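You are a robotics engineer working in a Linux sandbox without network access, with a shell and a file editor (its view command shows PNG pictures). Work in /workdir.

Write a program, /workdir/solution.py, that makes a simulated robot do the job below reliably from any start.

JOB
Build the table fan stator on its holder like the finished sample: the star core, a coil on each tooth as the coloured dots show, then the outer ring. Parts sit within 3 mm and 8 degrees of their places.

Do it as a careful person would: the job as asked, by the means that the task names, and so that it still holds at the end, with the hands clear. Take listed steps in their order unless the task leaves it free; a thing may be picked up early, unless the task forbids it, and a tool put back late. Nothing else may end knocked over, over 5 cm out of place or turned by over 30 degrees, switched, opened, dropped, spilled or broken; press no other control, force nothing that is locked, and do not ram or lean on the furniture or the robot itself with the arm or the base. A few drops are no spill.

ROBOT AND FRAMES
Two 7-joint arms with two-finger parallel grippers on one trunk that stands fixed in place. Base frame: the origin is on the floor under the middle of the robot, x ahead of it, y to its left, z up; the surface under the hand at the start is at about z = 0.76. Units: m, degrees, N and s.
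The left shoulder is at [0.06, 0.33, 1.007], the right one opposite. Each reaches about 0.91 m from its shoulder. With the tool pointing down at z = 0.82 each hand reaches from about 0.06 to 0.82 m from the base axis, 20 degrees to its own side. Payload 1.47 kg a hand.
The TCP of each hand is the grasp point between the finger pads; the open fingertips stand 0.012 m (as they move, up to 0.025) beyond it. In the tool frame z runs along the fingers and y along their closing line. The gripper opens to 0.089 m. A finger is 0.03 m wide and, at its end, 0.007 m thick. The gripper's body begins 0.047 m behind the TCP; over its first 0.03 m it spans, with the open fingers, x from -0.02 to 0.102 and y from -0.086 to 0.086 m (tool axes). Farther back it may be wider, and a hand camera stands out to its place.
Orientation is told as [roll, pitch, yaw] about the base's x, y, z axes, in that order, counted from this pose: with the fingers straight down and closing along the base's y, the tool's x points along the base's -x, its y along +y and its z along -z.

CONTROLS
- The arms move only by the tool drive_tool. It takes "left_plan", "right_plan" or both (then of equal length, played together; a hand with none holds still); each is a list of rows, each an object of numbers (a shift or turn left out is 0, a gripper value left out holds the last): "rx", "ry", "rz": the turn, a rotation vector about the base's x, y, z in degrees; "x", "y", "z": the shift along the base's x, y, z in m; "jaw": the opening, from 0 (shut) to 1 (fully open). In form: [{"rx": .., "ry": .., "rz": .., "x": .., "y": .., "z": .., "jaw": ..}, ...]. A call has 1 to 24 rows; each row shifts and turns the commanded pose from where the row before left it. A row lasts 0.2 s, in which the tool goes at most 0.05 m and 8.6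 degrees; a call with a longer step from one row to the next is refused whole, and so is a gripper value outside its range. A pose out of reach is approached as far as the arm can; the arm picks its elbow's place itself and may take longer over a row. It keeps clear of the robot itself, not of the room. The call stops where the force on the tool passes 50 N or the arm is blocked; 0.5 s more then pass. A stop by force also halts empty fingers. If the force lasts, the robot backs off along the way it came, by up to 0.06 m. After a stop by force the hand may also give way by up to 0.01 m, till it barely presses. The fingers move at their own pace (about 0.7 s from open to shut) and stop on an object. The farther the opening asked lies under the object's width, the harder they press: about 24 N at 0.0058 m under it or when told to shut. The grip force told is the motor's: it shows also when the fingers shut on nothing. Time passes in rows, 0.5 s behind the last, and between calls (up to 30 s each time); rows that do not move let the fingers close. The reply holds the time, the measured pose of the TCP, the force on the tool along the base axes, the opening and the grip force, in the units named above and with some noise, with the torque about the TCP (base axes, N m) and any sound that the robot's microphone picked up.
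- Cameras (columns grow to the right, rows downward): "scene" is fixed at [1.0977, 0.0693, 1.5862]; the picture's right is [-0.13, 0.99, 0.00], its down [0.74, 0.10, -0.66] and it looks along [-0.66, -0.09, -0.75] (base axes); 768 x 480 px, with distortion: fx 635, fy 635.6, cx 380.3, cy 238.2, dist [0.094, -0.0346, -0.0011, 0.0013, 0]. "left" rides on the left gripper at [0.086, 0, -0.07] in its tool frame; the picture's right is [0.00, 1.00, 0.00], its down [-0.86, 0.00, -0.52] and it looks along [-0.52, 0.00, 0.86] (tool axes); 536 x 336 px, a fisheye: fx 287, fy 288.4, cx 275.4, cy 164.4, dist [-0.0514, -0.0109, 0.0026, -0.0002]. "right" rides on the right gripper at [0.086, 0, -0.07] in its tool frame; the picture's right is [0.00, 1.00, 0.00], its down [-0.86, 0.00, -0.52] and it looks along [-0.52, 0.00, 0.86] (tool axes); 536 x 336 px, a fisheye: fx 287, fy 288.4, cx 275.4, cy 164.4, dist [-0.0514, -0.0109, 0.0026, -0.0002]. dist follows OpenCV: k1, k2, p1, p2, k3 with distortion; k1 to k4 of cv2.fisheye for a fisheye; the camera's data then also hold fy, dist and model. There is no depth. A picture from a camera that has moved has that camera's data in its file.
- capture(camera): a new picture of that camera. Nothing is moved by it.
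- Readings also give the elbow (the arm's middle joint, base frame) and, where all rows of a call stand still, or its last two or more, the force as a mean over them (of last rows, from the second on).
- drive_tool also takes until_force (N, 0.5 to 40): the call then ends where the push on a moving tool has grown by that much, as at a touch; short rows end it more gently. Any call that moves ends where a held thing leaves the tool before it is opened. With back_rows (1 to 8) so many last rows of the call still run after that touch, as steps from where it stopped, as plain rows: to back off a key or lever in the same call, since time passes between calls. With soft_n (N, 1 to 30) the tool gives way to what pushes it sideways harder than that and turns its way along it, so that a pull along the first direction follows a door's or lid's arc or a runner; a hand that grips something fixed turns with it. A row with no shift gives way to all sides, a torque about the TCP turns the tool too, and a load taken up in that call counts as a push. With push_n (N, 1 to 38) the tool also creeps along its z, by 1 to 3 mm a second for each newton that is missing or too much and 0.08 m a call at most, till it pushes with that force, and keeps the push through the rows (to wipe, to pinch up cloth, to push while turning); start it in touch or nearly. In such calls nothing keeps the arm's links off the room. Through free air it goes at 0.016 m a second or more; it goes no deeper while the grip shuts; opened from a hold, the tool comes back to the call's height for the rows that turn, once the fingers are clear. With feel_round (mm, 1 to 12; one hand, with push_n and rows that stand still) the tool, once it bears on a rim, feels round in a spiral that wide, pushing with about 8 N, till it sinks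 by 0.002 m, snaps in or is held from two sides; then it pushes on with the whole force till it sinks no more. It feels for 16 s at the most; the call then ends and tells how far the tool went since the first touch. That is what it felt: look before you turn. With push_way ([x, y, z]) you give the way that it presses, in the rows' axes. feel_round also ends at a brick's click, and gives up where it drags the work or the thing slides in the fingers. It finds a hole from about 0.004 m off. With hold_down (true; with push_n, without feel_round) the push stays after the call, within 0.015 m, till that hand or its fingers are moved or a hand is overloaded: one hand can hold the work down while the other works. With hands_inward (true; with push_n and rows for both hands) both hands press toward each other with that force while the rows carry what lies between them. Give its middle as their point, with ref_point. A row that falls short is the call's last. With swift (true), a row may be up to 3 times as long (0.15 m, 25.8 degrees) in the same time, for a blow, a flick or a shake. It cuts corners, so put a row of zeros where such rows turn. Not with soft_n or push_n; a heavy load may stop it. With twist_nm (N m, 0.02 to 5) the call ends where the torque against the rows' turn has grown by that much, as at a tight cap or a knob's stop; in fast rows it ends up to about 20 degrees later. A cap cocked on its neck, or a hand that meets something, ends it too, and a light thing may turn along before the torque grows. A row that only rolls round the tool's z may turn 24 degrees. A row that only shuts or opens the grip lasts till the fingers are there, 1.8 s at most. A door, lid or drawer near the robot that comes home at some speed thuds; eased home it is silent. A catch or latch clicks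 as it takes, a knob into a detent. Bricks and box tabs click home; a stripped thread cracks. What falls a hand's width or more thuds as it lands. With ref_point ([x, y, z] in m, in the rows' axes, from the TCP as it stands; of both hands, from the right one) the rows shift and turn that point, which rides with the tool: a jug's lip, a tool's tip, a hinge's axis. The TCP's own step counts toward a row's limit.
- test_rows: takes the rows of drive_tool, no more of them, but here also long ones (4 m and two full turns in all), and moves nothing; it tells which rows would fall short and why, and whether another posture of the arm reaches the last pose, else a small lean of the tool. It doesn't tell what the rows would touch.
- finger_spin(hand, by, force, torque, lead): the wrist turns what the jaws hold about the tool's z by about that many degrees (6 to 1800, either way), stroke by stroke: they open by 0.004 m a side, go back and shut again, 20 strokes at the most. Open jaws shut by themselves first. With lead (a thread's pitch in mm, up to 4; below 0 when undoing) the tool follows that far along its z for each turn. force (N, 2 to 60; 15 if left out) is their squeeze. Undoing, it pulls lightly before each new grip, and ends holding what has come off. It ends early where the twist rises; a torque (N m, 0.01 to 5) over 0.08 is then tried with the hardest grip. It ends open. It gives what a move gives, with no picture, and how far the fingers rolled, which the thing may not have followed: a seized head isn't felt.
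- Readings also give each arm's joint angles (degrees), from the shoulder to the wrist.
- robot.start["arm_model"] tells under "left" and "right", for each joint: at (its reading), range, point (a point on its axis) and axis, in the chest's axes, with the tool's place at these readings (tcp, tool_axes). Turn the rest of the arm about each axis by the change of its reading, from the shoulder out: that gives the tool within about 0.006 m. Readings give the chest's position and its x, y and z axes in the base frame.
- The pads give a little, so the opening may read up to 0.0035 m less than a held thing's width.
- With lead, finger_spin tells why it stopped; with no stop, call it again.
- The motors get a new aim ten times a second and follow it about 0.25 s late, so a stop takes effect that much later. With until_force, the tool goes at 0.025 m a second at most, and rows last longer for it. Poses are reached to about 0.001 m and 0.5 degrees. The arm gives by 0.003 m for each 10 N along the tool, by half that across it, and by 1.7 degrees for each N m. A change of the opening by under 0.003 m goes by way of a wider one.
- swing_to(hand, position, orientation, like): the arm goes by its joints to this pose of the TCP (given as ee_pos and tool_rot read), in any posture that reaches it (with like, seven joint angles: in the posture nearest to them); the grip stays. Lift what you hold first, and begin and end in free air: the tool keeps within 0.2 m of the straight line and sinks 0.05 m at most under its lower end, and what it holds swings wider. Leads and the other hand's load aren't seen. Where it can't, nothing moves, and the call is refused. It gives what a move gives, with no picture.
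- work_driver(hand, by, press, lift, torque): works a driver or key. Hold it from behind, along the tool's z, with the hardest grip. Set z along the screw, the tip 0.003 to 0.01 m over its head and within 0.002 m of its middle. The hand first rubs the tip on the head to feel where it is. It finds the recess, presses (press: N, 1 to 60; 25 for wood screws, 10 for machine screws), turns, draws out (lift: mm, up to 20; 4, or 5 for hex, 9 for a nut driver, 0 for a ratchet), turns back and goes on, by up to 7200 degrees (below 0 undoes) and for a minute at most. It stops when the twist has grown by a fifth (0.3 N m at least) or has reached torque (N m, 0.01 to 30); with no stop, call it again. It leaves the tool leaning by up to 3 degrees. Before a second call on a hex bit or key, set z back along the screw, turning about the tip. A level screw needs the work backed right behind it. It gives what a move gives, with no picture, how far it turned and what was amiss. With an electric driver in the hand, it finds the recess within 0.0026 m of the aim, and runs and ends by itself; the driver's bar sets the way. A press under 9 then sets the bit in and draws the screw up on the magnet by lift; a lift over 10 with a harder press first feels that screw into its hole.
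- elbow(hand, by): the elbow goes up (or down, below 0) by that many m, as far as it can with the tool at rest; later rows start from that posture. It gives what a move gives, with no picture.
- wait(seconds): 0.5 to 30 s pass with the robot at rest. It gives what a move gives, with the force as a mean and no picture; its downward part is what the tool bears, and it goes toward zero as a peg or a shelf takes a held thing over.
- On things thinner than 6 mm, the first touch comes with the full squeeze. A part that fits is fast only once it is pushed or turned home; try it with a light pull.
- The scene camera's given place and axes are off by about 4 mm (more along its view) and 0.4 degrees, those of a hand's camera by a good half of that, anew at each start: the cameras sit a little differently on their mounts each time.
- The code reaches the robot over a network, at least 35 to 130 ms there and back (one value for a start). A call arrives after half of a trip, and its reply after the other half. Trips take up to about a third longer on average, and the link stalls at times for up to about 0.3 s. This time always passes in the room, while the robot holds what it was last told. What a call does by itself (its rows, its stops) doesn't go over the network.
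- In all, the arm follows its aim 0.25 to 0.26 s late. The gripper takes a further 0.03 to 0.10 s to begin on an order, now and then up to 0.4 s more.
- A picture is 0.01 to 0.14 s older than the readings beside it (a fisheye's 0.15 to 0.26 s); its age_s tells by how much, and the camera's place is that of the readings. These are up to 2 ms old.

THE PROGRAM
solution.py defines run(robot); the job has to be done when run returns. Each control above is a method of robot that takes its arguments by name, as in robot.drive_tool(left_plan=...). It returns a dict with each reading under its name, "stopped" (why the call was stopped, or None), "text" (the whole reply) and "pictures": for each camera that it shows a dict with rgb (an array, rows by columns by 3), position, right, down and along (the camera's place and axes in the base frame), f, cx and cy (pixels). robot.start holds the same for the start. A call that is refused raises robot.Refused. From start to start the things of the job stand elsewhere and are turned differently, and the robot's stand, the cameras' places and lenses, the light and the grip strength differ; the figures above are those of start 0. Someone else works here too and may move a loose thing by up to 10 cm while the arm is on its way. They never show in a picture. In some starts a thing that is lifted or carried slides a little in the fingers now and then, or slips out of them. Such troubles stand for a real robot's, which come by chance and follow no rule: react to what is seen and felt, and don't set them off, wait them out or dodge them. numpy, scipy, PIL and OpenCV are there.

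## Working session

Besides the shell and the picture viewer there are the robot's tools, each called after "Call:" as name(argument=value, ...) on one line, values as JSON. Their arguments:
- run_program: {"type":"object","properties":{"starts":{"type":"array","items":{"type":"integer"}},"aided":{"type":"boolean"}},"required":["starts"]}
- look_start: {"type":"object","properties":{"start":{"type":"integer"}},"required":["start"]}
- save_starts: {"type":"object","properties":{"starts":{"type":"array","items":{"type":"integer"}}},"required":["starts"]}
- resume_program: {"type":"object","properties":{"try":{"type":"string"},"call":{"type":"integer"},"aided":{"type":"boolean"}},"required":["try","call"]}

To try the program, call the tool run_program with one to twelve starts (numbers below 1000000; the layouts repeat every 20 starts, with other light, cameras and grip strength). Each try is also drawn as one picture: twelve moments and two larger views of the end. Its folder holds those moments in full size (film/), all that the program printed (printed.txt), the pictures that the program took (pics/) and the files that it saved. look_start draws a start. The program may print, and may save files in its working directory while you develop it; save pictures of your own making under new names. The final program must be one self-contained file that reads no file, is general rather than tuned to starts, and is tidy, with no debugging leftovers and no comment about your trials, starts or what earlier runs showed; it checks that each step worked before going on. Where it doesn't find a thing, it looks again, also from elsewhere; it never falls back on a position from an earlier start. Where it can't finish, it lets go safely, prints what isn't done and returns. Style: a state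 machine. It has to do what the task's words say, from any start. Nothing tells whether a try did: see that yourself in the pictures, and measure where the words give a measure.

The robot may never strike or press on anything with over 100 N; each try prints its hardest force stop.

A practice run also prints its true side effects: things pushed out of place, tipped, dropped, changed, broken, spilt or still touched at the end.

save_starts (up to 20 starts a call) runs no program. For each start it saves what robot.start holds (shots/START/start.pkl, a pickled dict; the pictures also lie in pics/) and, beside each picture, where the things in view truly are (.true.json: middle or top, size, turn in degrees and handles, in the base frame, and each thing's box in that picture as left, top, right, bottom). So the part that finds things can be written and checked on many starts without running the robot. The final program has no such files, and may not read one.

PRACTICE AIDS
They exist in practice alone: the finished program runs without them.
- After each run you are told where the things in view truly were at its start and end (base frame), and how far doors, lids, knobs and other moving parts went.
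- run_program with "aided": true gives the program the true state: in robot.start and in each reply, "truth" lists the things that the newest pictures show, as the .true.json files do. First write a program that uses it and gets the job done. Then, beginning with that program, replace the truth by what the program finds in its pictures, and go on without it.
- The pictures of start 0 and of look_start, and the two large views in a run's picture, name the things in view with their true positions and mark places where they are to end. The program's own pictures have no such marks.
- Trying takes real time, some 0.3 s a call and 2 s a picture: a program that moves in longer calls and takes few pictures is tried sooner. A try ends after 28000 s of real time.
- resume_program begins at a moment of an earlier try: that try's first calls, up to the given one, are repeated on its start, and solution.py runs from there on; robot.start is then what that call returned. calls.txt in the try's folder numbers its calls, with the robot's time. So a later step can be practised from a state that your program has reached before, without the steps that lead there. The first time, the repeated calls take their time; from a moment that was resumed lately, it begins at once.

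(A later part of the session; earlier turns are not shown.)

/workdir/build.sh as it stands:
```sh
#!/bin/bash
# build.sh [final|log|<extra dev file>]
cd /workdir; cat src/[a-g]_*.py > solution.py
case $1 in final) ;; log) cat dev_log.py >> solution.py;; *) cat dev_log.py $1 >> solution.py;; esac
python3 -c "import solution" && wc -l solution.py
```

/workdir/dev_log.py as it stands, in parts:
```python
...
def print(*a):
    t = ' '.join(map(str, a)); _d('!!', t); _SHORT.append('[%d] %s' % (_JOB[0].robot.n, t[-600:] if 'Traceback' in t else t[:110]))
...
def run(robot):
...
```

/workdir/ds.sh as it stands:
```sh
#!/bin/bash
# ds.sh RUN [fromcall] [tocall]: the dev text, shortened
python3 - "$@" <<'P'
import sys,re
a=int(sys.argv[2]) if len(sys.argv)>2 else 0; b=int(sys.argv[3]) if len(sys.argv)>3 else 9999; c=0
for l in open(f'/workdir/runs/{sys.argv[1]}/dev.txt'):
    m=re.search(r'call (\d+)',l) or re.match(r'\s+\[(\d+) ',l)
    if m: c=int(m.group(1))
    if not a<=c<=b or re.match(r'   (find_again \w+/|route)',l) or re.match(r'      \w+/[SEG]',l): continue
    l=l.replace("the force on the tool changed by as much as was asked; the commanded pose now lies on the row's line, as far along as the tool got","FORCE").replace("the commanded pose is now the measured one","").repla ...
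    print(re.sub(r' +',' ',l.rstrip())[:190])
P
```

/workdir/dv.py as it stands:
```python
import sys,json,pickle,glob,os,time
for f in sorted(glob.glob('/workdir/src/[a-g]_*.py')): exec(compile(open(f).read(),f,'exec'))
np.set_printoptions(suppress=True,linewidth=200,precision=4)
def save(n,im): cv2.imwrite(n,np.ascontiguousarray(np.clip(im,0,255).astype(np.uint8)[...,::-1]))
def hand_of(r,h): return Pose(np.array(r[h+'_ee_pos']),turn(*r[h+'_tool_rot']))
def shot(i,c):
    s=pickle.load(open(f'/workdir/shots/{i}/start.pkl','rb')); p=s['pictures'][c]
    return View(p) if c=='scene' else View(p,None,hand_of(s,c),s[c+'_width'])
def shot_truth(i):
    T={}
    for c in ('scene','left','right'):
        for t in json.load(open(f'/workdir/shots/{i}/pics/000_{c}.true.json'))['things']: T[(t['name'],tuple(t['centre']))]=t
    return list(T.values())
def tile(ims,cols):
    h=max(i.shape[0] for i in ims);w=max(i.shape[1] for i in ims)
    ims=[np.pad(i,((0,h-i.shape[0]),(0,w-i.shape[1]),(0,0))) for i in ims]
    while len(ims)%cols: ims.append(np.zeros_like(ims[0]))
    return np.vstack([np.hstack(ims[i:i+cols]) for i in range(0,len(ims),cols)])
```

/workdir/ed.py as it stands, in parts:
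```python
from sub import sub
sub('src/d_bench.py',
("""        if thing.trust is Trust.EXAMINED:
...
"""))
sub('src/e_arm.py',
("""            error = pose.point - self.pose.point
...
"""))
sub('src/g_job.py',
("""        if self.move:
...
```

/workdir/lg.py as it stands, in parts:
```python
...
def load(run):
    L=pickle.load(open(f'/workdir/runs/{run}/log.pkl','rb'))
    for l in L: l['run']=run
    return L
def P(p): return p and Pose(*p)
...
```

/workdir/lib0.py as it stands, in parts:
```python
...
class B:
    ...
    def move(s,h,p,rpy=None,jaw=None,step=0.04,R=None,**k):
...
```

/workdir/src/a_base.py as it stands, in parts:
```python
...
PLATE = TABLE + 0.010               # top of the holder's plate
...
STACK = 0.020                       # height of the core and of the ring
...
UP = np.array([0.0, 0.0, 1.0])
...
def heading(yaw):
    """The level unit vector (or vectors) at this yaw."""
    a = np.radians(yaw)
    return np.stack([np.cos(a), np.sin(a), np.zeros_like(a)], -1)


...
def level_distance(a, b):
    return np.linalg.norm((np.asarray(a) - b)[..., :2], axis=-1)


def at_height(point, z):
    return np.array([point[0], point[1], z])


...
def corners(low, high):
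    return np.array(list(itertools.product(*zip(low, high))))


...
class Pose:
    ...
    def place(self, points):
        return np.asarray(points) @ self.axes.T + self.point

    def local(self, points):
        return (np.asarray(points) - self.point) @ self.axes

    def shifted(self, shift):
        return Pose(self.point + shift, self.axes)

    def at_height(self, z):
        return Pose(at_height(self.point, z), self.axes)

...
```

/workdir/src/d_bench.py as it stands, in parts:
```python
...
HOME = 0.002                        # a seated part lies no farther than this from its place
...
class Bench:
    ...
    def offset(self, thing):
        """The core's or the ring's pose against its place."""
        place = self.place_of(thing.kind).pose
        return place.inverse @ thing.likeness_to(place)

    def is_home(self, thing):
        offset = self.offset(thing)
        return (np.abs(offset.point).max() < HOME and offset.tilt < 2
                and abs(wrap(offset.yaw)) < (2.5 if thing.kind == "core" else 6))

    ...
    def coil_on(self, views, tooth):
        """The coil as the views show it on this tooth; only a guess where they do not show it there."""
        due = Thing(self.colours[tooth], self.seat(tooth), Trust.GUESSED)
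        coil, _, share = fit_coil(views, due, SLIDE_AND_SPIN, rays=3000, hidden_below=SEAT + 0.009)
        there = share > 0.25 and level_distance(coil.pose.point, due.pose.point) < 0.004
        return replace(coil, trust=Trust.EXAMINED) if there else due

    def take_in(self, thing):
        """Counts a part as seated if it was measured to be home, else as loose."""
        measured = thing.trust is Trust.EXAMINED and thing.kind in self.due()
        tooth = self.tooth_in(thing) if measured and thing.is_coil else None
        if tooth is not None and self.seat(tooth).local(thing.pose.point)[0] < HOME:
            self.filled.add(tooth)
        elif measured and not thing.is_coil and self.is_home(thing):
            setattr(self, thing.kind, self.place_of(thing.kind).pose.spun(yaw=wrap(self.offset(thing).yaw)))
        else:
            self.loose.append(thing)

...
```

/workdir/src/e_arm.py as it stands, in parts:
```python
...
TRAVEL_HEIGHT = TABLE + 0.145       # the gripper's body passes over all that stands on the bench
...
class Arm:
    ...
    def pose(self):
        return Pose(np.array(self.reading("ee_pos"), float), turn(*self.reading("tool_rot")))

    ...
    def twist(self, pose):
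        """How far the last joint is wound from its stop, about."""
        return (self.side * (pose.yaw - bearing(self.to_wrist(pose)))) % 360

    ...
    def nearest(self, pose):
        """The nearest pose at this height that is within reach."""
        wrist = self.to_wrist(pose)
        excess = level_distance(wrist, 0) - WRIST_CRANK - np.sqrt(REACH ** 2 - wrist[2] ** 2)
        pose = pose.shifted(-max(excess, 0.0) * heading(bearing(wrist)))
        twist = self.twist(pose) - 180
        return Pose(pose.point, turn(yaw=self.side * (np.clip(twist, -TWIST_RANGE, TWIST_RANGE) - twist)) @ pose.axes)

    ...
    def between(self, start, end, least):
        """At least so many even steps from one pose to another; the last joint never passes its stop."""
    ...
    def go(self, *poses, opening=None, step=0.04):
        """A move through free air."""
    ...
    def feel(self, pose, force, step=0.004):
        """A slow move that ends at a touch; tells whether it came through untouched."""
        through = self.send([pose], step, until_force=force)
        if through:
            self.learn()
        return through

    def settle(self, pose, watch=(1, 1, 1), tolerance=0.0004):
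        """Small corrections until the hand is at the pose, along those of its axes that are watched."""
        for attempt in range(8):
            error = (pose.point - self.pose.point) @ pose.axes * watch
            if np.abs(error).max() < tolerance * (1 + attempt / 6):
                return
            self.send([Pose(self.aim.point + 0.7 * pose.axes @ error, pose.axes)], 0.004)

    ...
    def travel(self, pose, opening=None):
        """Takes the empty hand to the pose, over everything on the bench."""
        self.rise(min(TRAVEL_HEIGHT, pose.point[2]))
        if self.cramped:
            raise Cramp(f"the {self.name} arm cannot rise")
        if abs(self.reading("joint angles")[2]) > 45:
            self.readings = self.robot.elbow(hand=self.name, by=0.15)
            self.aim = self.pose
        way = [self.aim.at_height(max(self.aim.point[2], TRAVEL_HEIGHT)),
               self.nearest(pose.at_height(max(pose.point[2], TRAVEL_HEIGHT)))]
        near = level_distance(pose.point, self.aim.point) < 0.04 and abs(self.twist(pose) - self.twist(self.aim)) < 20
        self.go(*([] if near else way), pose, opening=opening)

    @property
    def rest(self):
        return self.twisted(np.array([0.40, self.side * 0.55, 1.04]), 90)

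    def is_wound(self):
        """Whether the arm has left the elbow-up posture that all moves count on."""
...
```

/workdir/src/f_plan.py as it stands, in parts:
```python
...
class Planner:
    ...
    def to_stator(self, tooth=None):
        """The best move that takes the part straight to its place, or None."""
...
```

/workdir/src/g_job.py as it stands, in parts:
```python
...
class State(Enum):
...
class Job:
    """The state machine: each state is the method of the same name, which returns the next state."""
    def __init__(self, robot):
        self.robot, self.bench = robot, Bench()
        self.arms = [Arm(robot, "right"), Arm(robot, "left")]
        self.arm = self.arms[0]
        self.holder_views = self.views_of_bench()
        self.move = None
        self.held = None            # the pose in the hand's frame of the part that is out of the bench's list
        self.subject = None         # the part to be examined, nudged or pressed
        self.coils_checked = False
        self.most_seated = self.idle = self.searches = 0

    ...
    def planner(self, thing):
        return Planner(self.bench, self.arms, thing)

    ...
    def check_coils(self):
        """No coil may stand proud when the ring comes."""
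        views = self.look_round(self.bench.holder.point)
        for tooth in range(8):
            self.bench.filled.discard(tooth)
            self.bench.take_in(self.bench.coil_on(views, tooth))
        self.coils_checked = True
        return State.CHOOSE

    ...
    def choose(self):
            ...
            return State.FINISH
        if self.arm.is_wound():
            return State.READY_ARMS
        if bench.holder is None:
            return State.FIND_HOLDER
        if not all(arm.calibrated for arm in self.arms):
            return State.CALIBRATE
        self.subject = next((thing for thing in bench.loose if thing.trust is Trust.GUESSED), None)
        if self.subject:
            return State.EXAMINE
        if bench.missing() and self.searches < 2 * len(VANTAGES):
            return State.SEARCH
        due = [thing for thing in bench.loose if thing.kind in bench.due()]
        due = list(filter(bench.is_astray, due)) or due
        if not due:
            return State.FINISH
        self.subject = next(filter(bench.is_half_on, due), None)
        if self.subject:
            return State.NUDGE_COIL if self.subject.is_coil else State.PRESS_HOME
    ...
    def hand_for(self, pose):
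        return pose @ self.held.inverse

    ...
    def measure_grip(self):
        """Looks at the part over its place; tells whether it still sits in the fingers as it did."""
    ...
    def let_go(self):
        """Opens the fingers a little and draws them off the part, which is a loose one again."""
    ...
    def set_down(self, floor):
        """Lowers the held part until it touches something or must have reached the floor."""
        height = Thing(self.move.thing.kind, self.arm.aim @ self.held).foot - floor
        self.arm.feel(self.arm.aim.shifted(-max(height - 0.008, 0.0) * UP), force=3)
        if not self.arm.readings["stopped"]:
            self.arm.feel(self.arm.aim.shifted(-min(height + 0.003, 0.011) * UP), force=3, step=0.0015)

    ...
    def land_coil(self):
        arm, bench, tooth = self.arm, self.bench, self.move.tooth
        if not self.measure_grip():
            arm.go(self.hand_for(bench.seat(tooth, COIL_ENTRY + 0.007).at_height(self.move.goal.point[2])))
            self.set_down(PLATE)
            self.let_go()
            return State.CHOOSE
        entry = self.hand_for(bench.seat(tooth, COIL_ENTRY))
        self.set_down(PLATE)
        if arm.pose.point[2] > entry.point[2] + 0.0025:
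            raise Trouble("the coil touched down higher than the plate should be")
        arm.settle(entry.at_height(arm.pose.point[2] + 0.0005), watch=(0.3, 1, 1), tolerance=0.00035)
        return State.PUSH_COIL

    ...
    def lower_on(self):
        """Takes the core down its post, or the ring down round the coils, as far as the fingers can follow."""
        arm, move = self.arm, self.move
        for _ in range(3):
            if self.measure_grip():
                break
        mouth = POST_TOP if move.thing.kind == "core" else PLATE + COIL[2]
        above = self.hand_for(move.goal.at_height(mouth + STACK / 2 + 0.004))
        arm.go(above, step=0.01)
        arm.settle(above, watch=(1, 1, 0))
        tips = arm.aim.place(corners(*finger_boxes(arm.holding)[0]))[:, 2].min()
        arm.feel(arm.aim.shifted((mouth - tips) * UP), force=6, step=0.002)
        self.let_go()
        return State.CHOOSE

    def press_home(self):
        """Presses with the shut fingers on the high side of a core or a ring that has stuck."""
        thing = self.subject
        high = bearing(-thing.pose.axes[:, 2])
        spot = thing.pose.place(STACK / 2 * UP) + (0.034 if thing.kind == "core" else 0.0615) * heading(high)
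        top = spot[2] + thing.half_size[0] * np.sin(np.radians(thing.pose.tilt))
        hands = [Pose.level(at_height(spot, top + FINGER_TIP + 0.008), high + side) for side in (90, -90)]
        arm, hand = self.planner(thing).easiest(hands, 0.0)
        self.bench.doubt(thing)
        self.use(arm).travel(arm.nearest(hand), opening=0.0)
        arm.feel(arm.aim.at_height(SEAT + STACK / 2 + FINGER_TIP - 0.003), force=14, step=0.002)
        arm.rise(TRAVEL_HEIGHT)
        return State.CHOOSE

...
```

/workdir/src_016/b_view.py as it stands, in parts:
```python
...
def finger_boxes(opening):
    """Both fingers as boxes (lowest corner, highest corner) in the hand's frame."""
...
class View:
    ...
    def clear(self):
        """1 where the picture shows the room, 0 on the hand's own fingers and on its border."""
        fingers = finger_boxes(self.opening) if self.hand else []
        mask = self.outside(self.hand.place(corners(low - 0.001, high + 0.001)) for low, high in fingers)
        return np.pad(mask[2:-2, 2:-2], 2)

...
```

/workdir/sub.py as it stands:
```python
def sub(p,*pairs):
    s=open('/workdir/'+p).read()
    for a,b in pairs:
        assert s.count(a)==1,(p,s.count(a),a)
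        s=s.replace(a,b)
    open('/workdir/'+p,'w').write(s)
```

```bash
cd /workdir && ./ds.sh 017_start41 400 450 | cut -c1-250 | head -16; awk '$1>=400 && $1<=412' runs/017_start41/trace.txt | cut -c1-150;  ./ds.sh 017_start51 | grep -B8 -A6 "touched down" | cut -c1-200; grep -h "SHIFT core" -A4 runs/017_*/dev.txt | cut -c1-150
```

```text
-- move call 400 t=617 left yellow/E [117.2 19.4 7.9] yaw -267 tilt 90 <err [ 0.4 -0.2 -0.1] yaw 66, tt 90> tooth None cost 3.0 grasp [ 6. -0. -29.] gyaw 0 pick tilt 58 cpu 0.4
 [401 drive_tool 621.1s approach] None ['left hand out of reach, approached as far as the arm can: row 4 (row 4: the arm is stretched; short by 0.002 m and 4.0 degrees)'] [0.7, -0.5, -0.7]
!! approach: the left arm fell short
-- recover call 402 t=623
-- ready_arms call 403 t=624
-- move call 406 t=631 left yellow/E [117.2 19.4 7.9] yaw -267 tilt 90 <err [ 0.4 -0.2 -0.1] yaw 66, tt 90> tooth None cost 3.3 grasp [ 6. -0. -29.] gyaw 0 pick tilt 58 cpu 0.5
-- stand_coil call 421 t=651
 [423 drive_tool 654.7s stand_coil] stopped in row 8 (left hand): FORCE [] [-0.3, -0.3, 0.6]
-- examine call 425 t=657 yellow/G [-75. 125.2 17.3] yaw 45 tilt 9 <err [-44.8 154.6 -8.7] yaw 0, tt 0>
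 examine_coil yellow/S [-77. 122.9 16.3] yaw -135 tilt 1 <err [0.2 0.3 0.3] yaw 0, tt 0> share 0.51
-- move call 438 t=675 left yellow/E [-77. 122.9 16.3] yaw -135 tilt 1 <err [0.2 0.3 0.3] yaw 0, tt 0> tooth 1 cost 0.6 grasp [-11. 0. -29.] gyaw 0 pick tilt 1 cpu 0.3
 fit_coil land_coil [ 0.7 -0. -0.3] rot [ 0. -1.6 -0. ] share 0.67 across 0.4 w 0.0228 yellow/S [44.5 45.2 69.5] yaw 45 tilt 0 <err [-0.4 -0.3 0.5] yaw 0, tt 1>
401 approach l drive n=24 d=[12.9 32.6  0.3] jaw=0.38948398011139174 -> [100.1  28.3 143.9] [0.4, 5.4, -89.4] w 0.0347 F [0.7, -0.5, -0.7] 
402 approach l drive n=5 d=[  1.7   4.3 -46.3] jaw=None -> [102.6  33.2  97.8] [3.3, -0.8, -111.7] w 0.0347 F [-0.8, -0.2, 0.2] 
403 recover l drive n=2 d=[ 0.   0.  47.2] jaw=None -> [102.7  33.  142.6] [3.3, -0.8, -111.7] w 0.0347 F [0.2, -0.7, -0.2] 
404 ready_arms l drive n=6 d=[-28.4  13.2 135.7] jaw=None -> [ 73.4  47.  281.3] [3.3, -0.8, -111.7] w 0.0347 F [-1.3, -0.3, 0.0] 
405 ready_arms l swing n=0 d=[0 0 0] jaw=[] -> [-190.5  549.4  279.9] [0.0, 0.0, 123.2] w 0.0347 F [1.2, -0.8, 0.6] 
406 ready_arms l swing n=0 d=[0 0 0] jaw=[] -> [-190.2  549.3  280.1] [0.1, 0.0, 123.2] w 0.0347 F [-0.1, 0.4, -0.4] 
407 approach l drive n=18 d=[ 305.6 -488.8 -181.2] jaw=0.38948398011139174 -> [115.7  59.7  97.3] [-0.4, 58.0, 92.4] w 0.0347 F [0.6, 0.2, -0.2] 
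408 approach l wait n=0 d=[0 0 0] jaw=[] -> [115.7  59.9  97.4] [-0.4, 58.0, 92.4] w 0.0347 F [-0.1, 0.3, -0.1] 
410 approach l drive n=2 d=[  0.8 -19.7 -39.6] jaw=0.38948398011139174 -> [116.3  40.4  58.1] [-0.4, 58.0, 92.5] w 0.0347 F [-0.5, -0.1, 0.8] 
411 approach l wait n=0 d=[0 0 0] jaw=[] -> [116.3  40.4  58.1] [-0.4, 58.0, 92.5] w 0.0347 F [0.2, 0.4, -0.8] 
-- search call 388 t=590 ['blue']
 [391 elbow 595.7s search] None ['right hand out of reach, approached as far as the arm can: row 1'] [-0.9, 0.5, 0.1]
 holder [ 0.4899 -0.0497 0.77 ] -0.04 sample [0.5249 0.2743 0.803 ] can [ 0.64 -0.3017 0.805 ]
-- search call 394 t=602 ['blue']
 holder [ 0.4899 -0.0497 0.77 ] -0.04 sample [0.5249 0.2743 0.803 ] can [ 0.64 -0.3017 0.805 ]
-- move call 398 t=612 left blue/S [-89.5 279.2 16.3] yaw 76 tilt 0 <err [ 0.4 -0.5 0.3] yaw 1, tt 0> tooth 0 cost 1.2 grasp [-11. 0. -29.] gyaw 0 pick tilt 0 cpu 0.2
 fit_coil land_coil [ 0.9 0. -0.9] rot [-0. -0.2 -0. ] share 0.76 across 0.2 w 0.0226 blue/S [65.7 -1.3 68.9] yaw -0 tilt 0 <err [-0.5 -0. -0.1] yaw -0, tt 0>
 [415 drive_tool 639.6s land_coil] stopped in row 7 (left hand): FORCE [] [-0.7, 0.5, 1.1]
!! land coil: the coil touched down higher than the plate should be
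-- recover call 415 t=640
-- examine call 418 t=643 blue/G [65.6 0.3 29.4] yaw -0 tilt 0 <err [ -0.6 1.6 -39.6] yaw -0, tt 0>
 examine_coil blue/S [66.7 0.1 26.3] yaw -179 tilt 1 <err [ 0.5 -0.5 0.3] yaw 1, tt 0> share 0.57
-- move call 430 t=660 left blue/E [66.7 0.1 26.3] yaw -179 tilt 1 <err [ 0.5 -0.5 0.3] yaw 1, tt 0> tooth 0 cost 0.2 grasp [-11. 0. -29.] gyaw 0 pick tilt 1 cpu 0.1
 fit_coil land_coil [-0.2 0. 0.2] rot [0. 0. 0.] share 0.76 across 0.0 w 0.0229 blue/S [62.7 -0.4 69.8] yaw -0 tilt 0 <err [ 0.6 -0.1 -0.2] yaw -0, tt 1>
 [450 drive_tool 691.0s land_coil] stopped in row 8 (left hand): FORCE [] [0.2, 0.6, 0.6]
!! SHIFT core [-56.   9.   0.]
   find_again None
-- move call 44 t=86 left core/S [ -4.9 180.6  10. ] yaw 33 tilt 0 <err [-0.8  0.   0. ] yaw -0, true tilt 0> tooth None cost 0.6 grasp [  0.  34. -22
   find_again core/S [ -4.9 180.9  10. ] yaw 33 tilt 0 <err [-0.8  0.3  0. ] yaw -0, true tilt 0>
   find_again core/S [ -4.9 180.8  10. ] yaw 33 tilt 0 <err [-0.7  0.2  0. ] yaw -0, true tilt 0>
--
!! SHIFT core [-61. -10.   0.]
   find_again None
-- move call 46 t=86 left core/S [ 39.9 158.8  10. ] yaw 17 tilt 0 <err [-0.1 -0.   0. ] yaw -1, true tilt 0> tooth None cost 0.5 grasp [  0. -34. -22
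   find_again core/S [ 39.9 159.   10. ] yaw 17 tilt 0 <err [-0.   0.1  0. ] yaw -1, true tilt 0>
   find_again core/S [ 40.1 158.9  10. ] yaw 17 tilt 0 <err [0.1 0.  0. ] yaw -1, true tilt 0>
--
!! SHIFT core [-9. 94.  0.]
   find_again None
-- move call 43 t=85 left core/S [103.6  83.7  10. ] yaw 18 tilt 0 <err [-0.5  0.1  0. ] yaw -0, true tilt 0> tooth None cost 0.4 grasp [  0.  34. -22
   find_again core/S [103.7  83.7  10. ] yaw 18 tilt 0 <err [-0.4  0.   0. ] yaw -0, true tilt 0>
   find_again core/S [103.7  83.8  10. ] yaw 18 tilt 0 <err [-0.4  0.1  0. ] yaw -0, true tilt 0>
```

```bash
cd /workdir && awk '$1>=411 && $1<=416' runs/017_start51/trace.txt | cut -c1-150; python3 - <<'E'
from sub import sub
sub('src/e_arm.py',
('''        way = [self.aim.at_height(max(self.aim.point[2], TRAVEL_HEIGHT)),
               self.nearest(pose.at_height(max(pose.point[2], TRAVEL_HEIGHT)))]
        near = level_distance(pose.point, self.aim.point) < 0.04 and abs(self.twist(pose) - self.twist(self.aim)) < 20
        self.go(*([] if near else way), pose, opening=opening)
''','''        near = level_distance(pose.point, self.aim.point) < 0.04 and abs(self.twist(pose) - self.twist(self.aim)) < 20
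        if not near:
            start, end = (place.at_height(max(place.point[2], TRAVEL_HEIGHT)) for place in (self.aim, pose))
            way = self.between(start, end, np.linalg.norm(end.point - start.point) / 0.035)
            self.go(*map(self.nearest, way), opening=opening)
        if near or pose.point[2] < TRAVEL_HEIGHT:
            self.go(pose, opening=opening)
'''))
sub('src/d_bench.py',
("    def take_in(self, thing):","    def take_in(self, thing, slack=HOME):"),
("local(thing.pose.point)[0] < HOME:","local(thing.pose.point)[0] < slack:"))
sub('src/g_job.py',
("            self.bench.take_in(self.bench.coil_on(views, tooth))\n","            self.bench.take_in(self.bench.coil_on(views, tooth), slack=0.0013)\n"),
("entry.point[2] + 0.0025:","entry.point[2] + 0.005:"),
("        self.coils_checked = False\n        self.most_seated","        self.coils_checked = self.pressed = False\n        self.most_seated"),
('''        if self.subject:
            return State.NUDGE_COIL if self.subject.is_coil else State.PRESS_HOME
''','''        if self.subject and self.subject.is_coil:
            return State.NUDGE_COIL
        if self.subject and not (self.pressed and self.planner(self.subject).to_stator()):
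            return State.PRESS_HOME
'''),
('''        above = self.hand_for(move.goal.at_height(mouth + STACK / 2 + 0.004))
        arm.go(above, step=0.01)
        arm.settle(above, watch=(1, 1, 0))
        tips = arm.aim.place(corners(*finger_boxes(arm.holding)[0]))[:, 2].min()
        arm.feel(arm.aim.shifted((mouth - tips) * UP), force=6, step=0.002)
        self.let_go()
''','''        above = self.hand_for(move.goal.at_height(mouth + STACK / 2 + 0.004))
        for side in (0, 0, *0.0015 * heading(np.arange(0, 720, 144))):
            arm.go(above.shifted(side), step=0.01)
            arm.settle(above.shifted(side), watch=(1, 1, 0))
            tips = arm.aim.place(corners(*finger_boxes(arm.holding)[0]))[:, 2].min()
            through = arm.feel(arm.aim.shifted((mouth - tips) * UP), force=4, step=0.002)
            if through or arm.pose.point[2] < above.point[2] - 0.007:
                break
        self.pressed = False
        self.let_go()
'''),
('''        """Takes the core down its post, or the ring down round the coils, as far as the fingers can follow."""
''','''        """Takes the core down its post, or the ring down round the coils, as far as the fingers can follow.

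        Where the part comes to rest on the rim, it is lifted and tried a little to one side.
        """
'''),
('''        """Presses with the shut fingers on the high side of a core or a ring that has stuck."""
        thing = self.subject
''','''        """Presses with the shut fingers on the high side of a stuck core or ring; next time it is lifted off."""
        thing, self.pressed = self.subject, True
'''))
E
grep -h "lower_on" runs/01[567]*/trace.txt | grep -B1 "d=\[ *0. *0. *-" | grep -v "^--" | cut -c1-150 | head -70
```

```text
411 land_coil l drive n=1 d=[-0.6  0.2  0.6] jaw=None -> [77.  -1.3 97.4] [-0.1, -0.3, -0.2] w 0.0226 F [0.9, 0.3, -0.8] 
412 land_coil l wait n=0 d=[0 0 0] jaw=[] -> [77.1 -1.3 97.3] [-0.1, -0.3, -0.2] w 0.0226 F [-1.0, 0.2, -0.6] 
414 land_coil l drive n=9 d=[  0.    0.  -35.6] jaw=None -> [76.1 -0.  62.6] [-0.1, -0.3, -0.2] w 0.0226 F [0.1, -0.7, -0.8] 
415 land_coil l drive n=8 d=[  0.   0. -11.] jaw=None -> [77.   0.3 57.8] [-0.1, -0.3, -0.2] w 0.0226 F [-0.7, 0.5, 1.1] stopped in row 7 (left hand):
416 recover l drive n=1 d=[0 0 0] jaw=0.30483689538807646 -> [75.5  0.1 57.5] [0.2, 0.0, -0.1] w 0.0270 F [0.1, 0.7, -0.2] 
90 lower_on l drive n=1 d=[0.6 0.5 0. ] jaw=None -> [  0.3 -34.3  63.4] [-0.1, -0.1, 179.9] w 0.0347 F [0.4, 0.3, -3.6] 
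91 lower_on l drive n=6 d=[  0.    0.  -11.8] jaw=None -> [  0.8 -34.9  51.8] [-0.1, -0.2, -180.0] w 0.0347 F [-2.9, 0.1, -1.6] 
87 lower_on l drive n=1 d=[-0.7 -0.3  0. ] jaw=None -> [-24.3 -24.7  64.4] [0.1, 0.2, 135.3] w 0.0345 F [0.0, -0.1, -4.0] 
88 lower_on l drive n=6 d=[  0.    0.  -11.6] jaw=None -> [-24.3 -24.9  52.4] [0.1, 0.2, 135.3] w 0.0345 F [-0.4, -0.4, -2.8] 
85 lower_on l drive n=3 d=[ -0.    0.3 -21.9] jaw=None -> [24.6 24.  63.4] [0.0, 0.0, 135.1] w 0.0343 F [-0.3, 0.0, -4.3] 
86 lower_on l drive n=6 d=[  0.    0.  -11.1] jaw=None -> [24.7 24.7 52.6] [0.0, 0.0, 135.1] w 0.0343 F [0.4, -0.1, -4.1] 
115 lower_on l drive n=1 d=[0.2 0.3 0. ] jaw=None -> [24.1 24.1 63.8] [-0.3, -0.2, 135.3] w 0.0344 F [-1.4, -0.5, -3.9] 
116 lower_on l drive n=6 d=[  0.    0.  -11.5] jaw=None -> [24.7 23.9 52.5] [-0.3, -0.2, 135.3] w 0.0344 F [-0.1, 0.3, -3.7] 
62 lower_on l drive n=1 d=[ 0.5 -0.1  0. ] jaw=None -> [ 0.1 34.3 63.3] [0.0, 0.0, -179.9] w 0.0341 F [-0.5, -0.6, -4.6] 
63 lower_on l drive n=6 d=[  0.    0.  -11.4] jaw=None -> [ 0.3 34.8 55. ] [0.5, -0.1, 180.0] w 0.0341 F [-1.3, 1.9, 0.1] 
834 lower_on r drive n=1 d=[0.1 0.6 0. ] jaw=None -> [-56.1   0.6  77.9] [-1.1, -0.1, 90.2] w 0.0080 F [0.9, 0.4, -3.8] 
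835 lower_on r drive n=6 d=[  0.    0.  -10.3] jaw=None -> [-55.5   2.   74.7] [-1.2, 0.1, 90.2] w 0.0080 F [-0.6, -1.2, -2.2] stopped in row 6 (right
63 lower_on l drive n=1 d=[ 0.4 -0.2  0. ] jaw=None -> [ -0.5 -34.2  63.2] [0.0, 0.0, 179.8] w 0.0342 F [0.6, 0.0, -4.0] 
64 lower_on l drive n=6 d=[  0.    0.  -11.3] jaw=None -> [ -0.7 -34.6  52.6] [0.0, 0.1, 179.7] w 0.0342 F [0.7, 0.0, -3.7] 
665 lower_on r drive n=1 d=[-0.2  0.4  0. ] jaw=None -> [-0.4 56.  78.2] [0.1, 0.0, -179.6] w 0.0083 F [-0.6, 0.0, -3.0] 
666 lower_on r drive n=6 d=[  0.    0.  -10.4] jaw=None -> [-0.  56.7 68.1] [0.1, 0.0, -179.6] w 0.0083 F [0.5, -0.4, -4.4] 
63 lower_on l drive n=1 d=[0.5 0.3 0. ] jaw=None -> [  0.  -34.8  62.7] [0.1, -0.1, -0.1] w 0.0345 F [-0.3, 0.6, -4.9] 
64 lower_on l drive n=6 d=[  0.    0.  -11.1] jaw=None -> [  0.6 -34.6  52.7] [0.1, -0.2, -0.1] w 0.0345 F [0.4, 0.6, -3.5] 
680 lower_on r drive n=1 d=[0.1 0.4 0. ] jaw=None -> [ 0.1 57.  78.8] [0.2, 0.1, 179.9] w 0.0081 F [-0.6, -1.2, -4.2] 
681 lower_on r drive n=6 d=[  0.   0. -11.] jaw=None -> [-0.3 56.5 67.7] [0.3, 0.1, 179.9] w 0.0081 F [1.3, -0.2, -3.0] 
58 lower_on l drive n=1 d=[0.1 0.5 0. ] jaw=None -> [ 24.1 -25.2  63.9] [-0.1, -0.1, 45.0] w 0.0345 F [0.9, -0.2, -3.7] 
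59 lower_on l drive n=6 d=[  0.    0.  -11.5] jaw=None -> [ 24.7 -25.1  52.9] [-0.1, -0.2, 45.0] w 0.0345 F [0.5, 0.4, -5.6] 
681 lower_on r drive n=1 d=[-0.1 -0.4  0. ] jaw=None -> [-0.9 56.9 76.7] [0.9, 0.1, -179.4] w 0.0077 F [-0.1, 0.9, -3.2] 
682 lower_on r drive n=5 d=[ 0.   0.  -8.8] jaw=None -> [-1.4 55.9 67.6] [0.9, 0.1, -179.4] w 0.0077 F [0.6, 0.5, -3.6] 
```

```bash
cd /workdir && python3 - <<'E'
from sub import sub
sub('src/d_bench.py',
('''        return (np.abs(offset.point).max() < HOME and offset.tilt < 2
''','''        return (level_distance(offset.point, 0) < 0.003 and abs(offset.point[2]) < HOME and offset.tilt < 2
'''))
E
cat > dev_jam.py <<'E'


# ---------------- dev: jams
_lower = Job.lower_on; _N = {}; _BIAS = [0]
_hand_for = Job.hand_for
Job.hand_for = lambda self, pose: _hand_for(self, pose).shifted(_BIAS[0] if pose.point[2] < self.move.goal.point[2] - 0.002 else 0)
def _jam(self):
    arm, m = self.arm, self.move; k = m.thing.kind; _N[k] = _N.get(k, 0) + 1
    rng = np.random.default_rng(self.robot.n)
    if _N[k] == 1:
        self.measure_grip()
        arm.go(self.hand_for(m.goal).shifted((0.0035 if k == 'ring' else 0.003) * heading(rng.uniform(0, 360))))
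        self.set_down(PLATE + 0.012); self.pressed = False; print('JAM', k); self.let_go(); return State.CHOOSE
    _BIAS[0] = 0.0025 * heading(rng.uniform(0, 360)) if _N[k] == 2 else 0
    try: return _lower(self)
    finally: _BIAS[0] = 0
Job.lower_on = _jam
def _main(job): _N.clear(); job.run()
E
./build.sh dev_jam.py
```

```text
1831 solution.py
```

Call:
run_program(starts=[5,48,52,58], aided=true)

```text
start 5: the program ran to its end; ended at 986 s after 632 calls; force stops 0; side effects: none; picture: runs/018_start5/film.png
truly, at the start (base frame, m): star core middle [0.639, 0.124, 0.77], turned -73.0 degrees; blue coil middle [0.689, -0.034, 0.776], turned -157.0 degrees; blue coil middle [0.478, -0.164, 0.776], turned -47.0 degrees; blue coil middle [0.54, 0.165, 0.776], turned 168.0 degrees; blue coil middle [0.505, 0.242, 0.776], turned -81.0 degrees; yellow coil middle [0.568, -0.37, 0.776], turned -174.0 degrees; yellow coil middle [0.519, -0.389, 0.776], turned 49.0 degrees; yellow coil middle [0.465, 0.097, 0.776], turned -150.0 degrees; yellow coil middle [0.617, -0.38, 0.776], turned -154.0 degrees; outer ring middle [0.585, -0.223, 0.77], turned -93.0 degrees; finished sample stator middle [0.624, 0.275, 0.79], turned -90.0 degrees; oil can middle [0.755, -0.34, 0.853], turned 110.0 degrees; parts tray middle [0.8, 0.25, 0.772], turned 90.0 degrees; plastic tub middle [0.85, 0.04, 0.803], turned 90.0 degrees
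truly, at the end (base frame, m): star core middle [0.59, -0.049, 0.786], turned -91.0 degrees; blue coil middle [0.633, -0.05, 0.786], turned 0.0 degrees; blue coil middle [0.589, -0.093, 0.786], turned -91.0 degrees; blue coil middle [0.547, -0.049, 0.786], turned 179.0 degrees; blue coil middle [0.591, -0.006, 0.786], turned -91.0 degrees; yellow coil middle [0.559, -0.079, 0.786], turned -135.0 degrees; yellow coil middle [0.62, -0.08, 0.786], turned 135.0 degrees; yellow coil middle [0.56, -0.019, 0.786], turned 134.0 degrees; yellow coil middle [0.621, -0.02, 0.786], turned 45.0 degrees; outer ring middle [0.591, -0.049, 0.796], turned -90.0 degrees; finished sample stator middle [0.624, 0.275, 0.79], turned -90.0 degrees
[545] press_home
[562] press_home
[579] press_home
[596] press_home
[613] press_home
[632] Not seated: the outer ring
real 1435 s, cpu 77 s, robot 986 s, 632 calls, 125 looks

start 48: the program ran to its end; ended at 1064 s after 672 calls; force stops 0; side effects: none; picture: runs/018_start48/film.png
truly, at the start (base frame, m): star core middle [0.532, 0.064, 0.77], turned -154.0 degrees; blue coil middle [0.431, 0.095, 0.776], turned 75.0 degrees; blue coil middle [0.44, 0.223, 0.776], turned -128.0 degrees; blue coil middle [0.637, -0.176, 0.776], turned 132.0 degrees; blue coil middle [0.632, 0.079, 0.776], turned 89.0 degrees; yellow coil middle [0.457, -0.147, 0.776], turned 21.0 degrees; yellow coil middle [0.549, -0.384, 0.776], turned -178.0 degrees; yellow coil middle [0.425, -0.47, 0.776], turned 14.0 degrees; yellow coil middle [0.436, -0.425, 0.776], turned 42.0 degrees; outer ring middle [0.517, -0.287, 0.77], turned -84.0 degrees; oil can middle [0.705, -0.39, 0.853], turned 110.0 degrees; finished sample stator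 middle [0.574, 0.225, 0.79], turned -90.0 degrees; rewound fan stator middle [0.85, -0.25, 0.837], turned 160.0 degrees; rewound fan bottom cover middle [0.85, -0.25, 0.778], turned 160.0 degrees
truly, at the end (base frame, m): star core middle [0.54, -0.1, 0.786], turned -179.0 degrees; blue coil middle [0.583, -0.1, 0.786], turned -178.0 degrees; blue coil middle [0.497, -0.101, 0.786], turned -179.0 degrees; blue coil middle [0.54, -0.143, 0.786], turned 91.0 degrees; blue coil middle [0.54, -0.057, 0.786], turned 90.0 degrees; yellow coil middle [0.51, -0.13, 0.786], turned 45.0 degrees; yellow coil middle [0.57, -0.07, 0.786], turned 47.0 degrees; yellow coil middle [0.57, -0.131, 0.786], turned 135.0 degrees; yellow coil middle [0.509, -0.07, 0.786], turned -45.0 degrees; outer ring middle [0.54, -0.101, 0.786], turned -45.0 degrees; oil can middle [0.705, -0.39, 0.853], turned 110.0 degrees; gearbox leaflet middle [0.543, 0.923, 0.892], turned -90.0 degrees; finished sample stator middle [0.574, 0.225, 0.79], turned -90.0 degrees
[542] JAM ring
[557] press_home
[587] carry: the part slipped out of the fingers
[588] recover: the right arm was stopped: stopped in row 2 (right hand): the held thing left the tool; the commanded
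[653] press_home
[672] The stator is built.
real 1524 s, cpu 88 s, robot 1064 s, 672 calls, 120 looks

start 52: the program ran to its end; ended at 708 s after 471 calls; force stops 0; side effects: oil can was pushed out of place; picture: runs/018_start52/film.png
truly, at the start (base frame, m): star core middle [0.55, 0.276, 0.77], turned 174.0 degrees; blue coil middle [0.412, 0.159, 0.776], turned 116.0 degrees; blue coil middle [0.446, 0.451, 0.776], turned 36.0 degrees; blue coil middle [0.431, 0.106, 0.776], turned -161.0 degrees; blue coil middle [0.436, 0.392, 0.776], turned 31.0 degrees; yellow coil middle [0.426, 0.335, 0.776], turned -137.0 degrees; yellow coil middle [0.541, -0.207, 0.776], turned -57.0 degrees; yellow coil middle [0.422, 0.055, 0.776], turned -6.0 degrees; yellow coil middle [0.429, -0.201, 0.776], turned 120.0 degrees; outer ring middle [0.526, -0.085, 0.77], turned 4.0 degrees; finished sample stator middle [0.579, 0.432, 0.79], turned -90.0 degrees; oil can middle [0.705, -0.19, 0.853], turned 110.0 degrees; parts tray middle [0.75, 0.4, 0.772], turned 90.0 degrees; rewound fan stator middle [0.85, -0.05, 0.837], turned 160.0 degrees; rewound fan bottom cover middle [0.85, -0.05, 0.778], turned 160.0 degrees
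truly, at the end (base frame, m): star core middle [0.54, 0.1, 0.786], turned 136.0 degrees; blue coil middle [0.539, 0.144, 0.786], turned 91.0 degrees; blue coil middle [0.583, 0.101, 0.786], turned 1.0 degrees; blue coil middle [0.541, 0.058, 0.786], turned -89.0 degrees; blue coil middle [0.497, 0.1, 0.786], turned 1.0 degrees; yellow coil middle [0.57, 0.131, 0.786], turned -134.0 degrees; yellow coil middle [0.51, 0.07, 0.786], turned -134.0 degrees; yellow coil middle [0.509, 0.131, 0.786], turned -44.0 degrees; yellow coil middle [0.571, 0.071, 0.786], turned 136.0 degrees; outer ring middle [0.54, 0.1, 0.786], turned 1.0 degrees; finished sample stator middle [0.579, 0.432, 0.79], turned -90.0 degrees
[376] nudge_coil
[384] nudge_coil
[393] nudge_coil
[423] JAM ring
[453] press_home
[471] The stator is built.
real 1044 s, cpu 53 s, robot 708 s, 471 calls, 84 looks

start 58: the program ran to its end; ended at 1020 s after 630 calls; force stops 0; side effects: oil can tipped; oil can was pushed out of place; picture: runs/018_start58/film.png
truly, at the start (base frame, m): star core middle [0.634, 0.114, 0.77], turned -76.0 degrees; blue coil middle [0.508, 0.054, 0.776], turned -124.0 degrees; blue coil middle [0.473, -0.052, 0.776], turned -68.0 degrees; blue coil middle [0.486, -0.101, 0.776], turned 8.0 degrees; blue coil middle [0.509, 0.172, 0.776], turned 34.0 degrees; yellow coil middle [0.541, -0.333, 0.776], turned -17.0 degrees; yellow coil middle [0.457, -0.246, 0.776], turned -108.0 degrees; yellow coil middle [0.489, -0.316, 0.776], turned -29.0 degrees; yellow coil middle [0.687, -0.111, 0.776], turned 61.0 degrees; outer ring middle [0.59, -0.23, 0.77], turned -103.0 degrees; finished sample stator middle [0.623, 0.269, 0.79], turned -90.0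 degrees; oil can middle [0.755, -0.34, 0.853], turned 110.0 degrees
truly, at the end (base frame, m): star core middle [0.59, -0.05, 0.786], turned -91.0 degrees; blue coil middle [0.634, -0.05, 0.786], turned -1.0 degrees; blue coil middle [0.589, -0.093, 0.786], turned -91.0 degrees; blue coil middle [0.547, -0.049, 0.786], turned -1.0 degrees; blue coil middle [0.59, -0.006, 0.786], turned 90.0 degrees; yellow coil middle [0.621, -0.019, 0.786], turned -135.0 degrees; yellow coil middle [0.56, -0.019, 0.786], turned -47.0 degrees; yellow coil middle [0.559, -0.079, 0.786], turned 44.0 degrees; yellow coil middle [0.62, -0.081, 0.786], turned 134.0 degrees; outer ring middle [0.591, -0.05, 0.796], turned -92.0 degrees; finished sample stator middle [0.623, 0.269, 0.79], turned -90.0 degrees
[560] press_home
[576] press_home
[592] press_home
[608] press_home
[624] press_home
[630] Not seated: the outer ring
real 1482 s, cpu 73 s, robot 1020 s, 630 calls, 121 looks
```

```bash
cd /workdir && python3 - <<'E'
from lg import *
for run in ('018_start52','018_start58','018_start5','018_start48'):
    L=load(run); last=None
    for l in L:
        c=[t for t in l['truth'] or [] if t['name']=='oil can']
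        if c:
            k=(tuple(c[0]['centre']),c[0].get('yaw'),c[0].get('tilt'))
            if last is None or k!=last[0]: print(run,'prev seen',last and last[1],'now',l['call'],l['tag'],k,c[0].get('size'),'holder',P(l['holder']).point.round(3),'can',l['can'])
            last=(k,l['call'])
    print(' last seen',last[1])
E
for s in 52 58; do ./ds.sh 018_start$s | grep "^-- move\|^!!\|^-- [a-z_]* call" | grep -v "examine\|lower_on" | cut -c1-175 | sed 's/<err[^>]*>//' | head -24; done
```

```text
018_start52 prev seen None now 6 calibrate ((0.705, -0.19, 0.853), 110.0, 0) [0.186, 0.078, 0.186] holder [0.538 0.106 0.77 ] can None
018_start52 prev seen 421 now 430 examine ((0.708, -0.19, 0.853), 111.0, 0) [0.186, 0.078, 0.186] holder [0.54 0.1  0.77] can [ 0.6941 -0.1516  0.805 ]
018_start52 prev seen 430 now 433 examine ((0.684, -0.212, 0.853), 74.0, 0) [0.186, 0.078, 0.186] holder [0.54 0.1  0.77] can [ 0.6941 -0.1516  0.805 ]
018_start52 prev seen 433 now 436 examine ((0.622, -0.191, 0.853), -3.0, 0) [0.186, 0.078, 0.186] holder [0.54 0.1  0.77] can [ 0.6941 -0.1516  0.805 ]
018_start52 prev seen 436 now 439 examine ((0.641, -0.12, 0.853), -85.0, 0) [0.186, 0.078, 0.186] holder [0.54 0.1  0.77] can [ 0.6941 -0.1516  0.805 ]
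 last seen 469
018_start58 prev seen None now 5 calibrate ((0.755, -0.34, 0.853), 110.0, 0) [0.186, 0.078, 0.186] holder [ 0.594 -0.048  0.77 ] can None
018_start58 prev seen 474 now 477 examine ((0.731, -0.357, 0.853), 80.0, 0) [0.186, 0.078, 0.186] holder [ 0.59 -0.05  0.77] can [ 0.744  -0.3015  0.805 ]
018_start58 prev seen 477 now 480 examine ((0.654, -0.309, 0.853), -15.0, 0) [0.186, 0.078, 0.186] holder [ 0.59 -0.05  0.77] can [ 0.744  -0.3015  0.805 ]
018_start58 prev seen 480 now 483 examine ((0.682, -0.27, 0.864), -18.0, 27) [0.186, 0.078, 0.186] holder [ 0.59 -0.05  0.77] can [ 0.744  -0.3015  0.805 ]
018_start58 prev seen 483 now 487 examine ((0.696, -0.177, 0.793), -27.0, 91) [0.186, 0.078, 0.186] holder [ 0.59 -0.05  0.77] can [ 0.744  -0.3015  0.805 ]
 last seen 624
018_start5 prev seen None now 7 calibrate ((0.755, -0.34, 0.853), 110.0, 0) [0.186, 0.078, 0.186] holder [ 0.594 -0.046  0.77 ] can None
 last seen 630
018_start48 prev seen None now 5 calibrate ((0.705, -0.39, 0.853), 110.0, 0) [0.186, 0.078, 0.186] holder [ 0.536 -0.094  0.77 ] can None
 last seen 670
-- ready_arms call 0 t=0
-- find_holder call 3 t=9
-- calibrate call 3 t=9
-- calibrate call 23 t=44
-- move call 44 t=82 left core/S [ 10.5 175.1 10. ] yaw 39 tilt 0  tooth None cost 0.6 grasp [ 0. 34. -22.] gyaw 0 pick tilt 0 cpu 0.2
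!! JAM core
-- move call 78 t=131 left yellow/S [-118.3 -46.7 16.3] yaw -189 tilt 0  tooth 3 cost 0.5 grasp [-11. 0. -29.] gyaw 0 pick tilt 0 cpu 0.7
-- move call 104 t=166 left blue/S [-127.9 58.9 16.3] yaw -241 tilt 0  tooth 2 cost 0.5 grasp [-11. 0. -29.] gyaw 0 pick tilt 0 cpu 0.6
-- move call 131 t=197 left blue/S [-108.5 4.9 16.3] yaw 18 tilt 0  tooth 6 cost 0.6 grasp [-11. 0. -29.] gyaw 0 pick tilt 0 cpu 0.5
-- move call 157 t=230 left yellow/S [-113.4 235. 16.3] yaw 44 tilt 0  tooth 1 cost 0.8 grasp [-11. 0. -29.] gyaw 0 pick tilt 0 cpu 0.4
-- move call 185 t=268 left blue/S [-103.2 291.7 16.3] yaw 29 tilt 0  tooth 4 cost 0.9 grasp [-11. 0. -29.] gyaw 0 pick tilt 0 cpu 0.3
-- move call 213 t=307 right yellow/S [-110.4 -301.5 16.3] yaw -241 tilt 0  tooth 7 cost 1.4 grasp [-11. 0. -29.] gyaw 0 pick tilt 0 cpu 0.2
-- move call 242 t=348 left blue/S [-93.9 349.9 16.3] yaw 36 tilt 0  tooth 0 cost 2.5 grasp [ 11. 0. -29.] gyaw -180 pick tilt 0 cpu 0.1
-- move call 271 t=391 right yellow/S [ 1. -307.1 16.3] yaw -235 tilt 0  tooth None cost 1.6 grasp [ 0. 0. -25.] gyaw 90 pick tilt 0 cpu 0.9
-- move call 294 t=429 right yellow/E [ 0.9 -307.6 15.7] yaw -237 tilt 1  tooth None cost 1.5 grasp [ 0. 0. -25.] gyaw -270 pick tilt 0 cpu 0
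-- stand_coil call 308 t=453
-- move call 325 t=475 left yellow/E [ -24.8 -199.6 15.2] yaw -180 tilt 3  tooth 5 cost 1.4 grasp [-11. 0. -29.] gyaw 0 pick tilt 3 cpu 0.0
-- check_coils call 354 t=522
-- nudge_coil call 368 t=541 yellow/E [30.4 31.4 26.2] yaw 45 tilt 0 
-- nudge_coil call 376 t=553 yellow/E [-31.6 31.7 26.2] yaw -224 tilt 0 
-- nudge_coil call 384 t=564 blue/E [-44.6 0.4 26.2] yaw -179 tilt 0 
-- nudge_coil call 393 t=575 blue/E [ 1. -45. 26.2] yaw -89 tilt 0 
-- move call 401 t=586 left ring/S [ -14.5 -185.2 10. ] yaw 4 tilt 0  tooth None cost 1.4 grasp [ 0. -56. -21.] gyaw 0 pick tilt 0 cpu 0.2
!! JAM ring
-- ready_arms call 0 t=0
-- find_holder call 2 t=6
-- calibrate call 2 t=6
-- calibrate call 22 t=42
-- move call 43 t=84 left core/S [ 43.1 164.3 10. ] yaw 14 tilt 0  tooth None cost 0.5 grasp [ 0. 34. -22.] gyaw 0 pick tilt 0 cpu 0.3
!! JAM core
-- move call 77 t=137 left blue/S [-102.6 -51. 16.3] yaw 11 tilt 0  tooth 4 cost 0.2 grasp [-11. 0. -29.] gyaw 0 pick tilt 0 cpu 1.1
-- move call 112 t=192 left blue/E [-69.5 -0.7 26.3] yaw -180 tilt 0  tooth 4 cost 0.0 grasp [-11. 0. -29.] gyaw 0 pick tilt 0 cpu 0.1
-- move call 137 t=226 left blue/S [-81. 221.2 16.3] yaw 35 tilt 0  tooth 2 cost 0.7 grasp [-11. 0. -29.] gyaw 0 pick tilt 0 cpu 0.7
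-- move call 163 t=264 right blue/S [-116.6 -2.4 16.3] yaw -249 tilt 0  tooth 6 cost 0.7 grasp [-11. 0. -29.] gyaw 0 pick tilt 0 cpu 0.5
-- move call 194 t=309 right yellow/S [-100.7 -266.1 16.3] yaw -209 tilt 0  tooth 5 cost 0.8 grasp [-11. 0. -29.] gyaw 0 pick tilt 0 cpu 0.5
-- move call 220 t=345 right yellow/S [ 96.4 -60.8 16.3] yaw 54 tilt 0  tooth 7 cost 0.5 grasp [-11. 0. -29.] gyaw 0 pick tilt 0 cpu 0.2
-- move call 255 t=392 right yellow/E [ 51.8 -50.2 26. ] yaw -225 tilt 1  tooth 7 cost 0.0 grasp [-11. 0. -29.] gyaw 0 pick tilt 1 cpu 0.1
-- move call 281 t=429 right yellow/S [-133.4 -196.2 16.3] yaw 71 tilt 0  tooth 3 cost 0.9 grasp [-11. 0. -29.] gyaw 0 pick tilt 0 cpu 0.2
-- move call 309 t=471 right blue/S [-82.8 104.3 16.3] yaw 57 tilt 0  tooth 0 cost 2.0 grasp [-11. 0. -29.] gyaw 0 pick tilt 0 cpu 0.1
-- move call 335 t=507 right yellow/S [ -49.2 -282.7 16.3] yaw -194 tilt 0  tooth None cost 0.4 grasp [ 0. 0. -25.] gyaw 90 pick tilt 0 cpu 0.7
-- move call 358 t=543 right yellow/E [ -49. -283.2 15.5] yaw -197 tilt 1  tooth 1 cost 3.9 grasp [ 11. 0. -29.] gyaw -180 pick tilt 1 cpu 0.
-- check_coils call 383 t=578
-- nudge_coil call 396 t=599 blue/E [46. -0.5 26.2] yaw 0 tilt 0 
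-- nudge_coil call 408 t=617 blue/E [-0.4 46. 26.2] yaw 89 tilt 0 
-- nudge_coil call 418 t=631 yellow/E [-31.1 31.2 26.2] yaw -225 tilt 0 
-- nudge_coil call 428 t=644 blue/E [-44.8 0. 26.2] yaw -181 tilt 0 
-- nudge_coil call 436 t=655 blue/E [ -0.4 -43.7 26.2] yaw -91 tilt 0 
-- move call 448 t=670 right ring/S [ -0.6 -181. 10. ] yaw 32 tilt 0  tooth None cost 1.4 grasp [ 0. 56. -21.] gyaw 0 pick tilt 0 cpu 0.1
```

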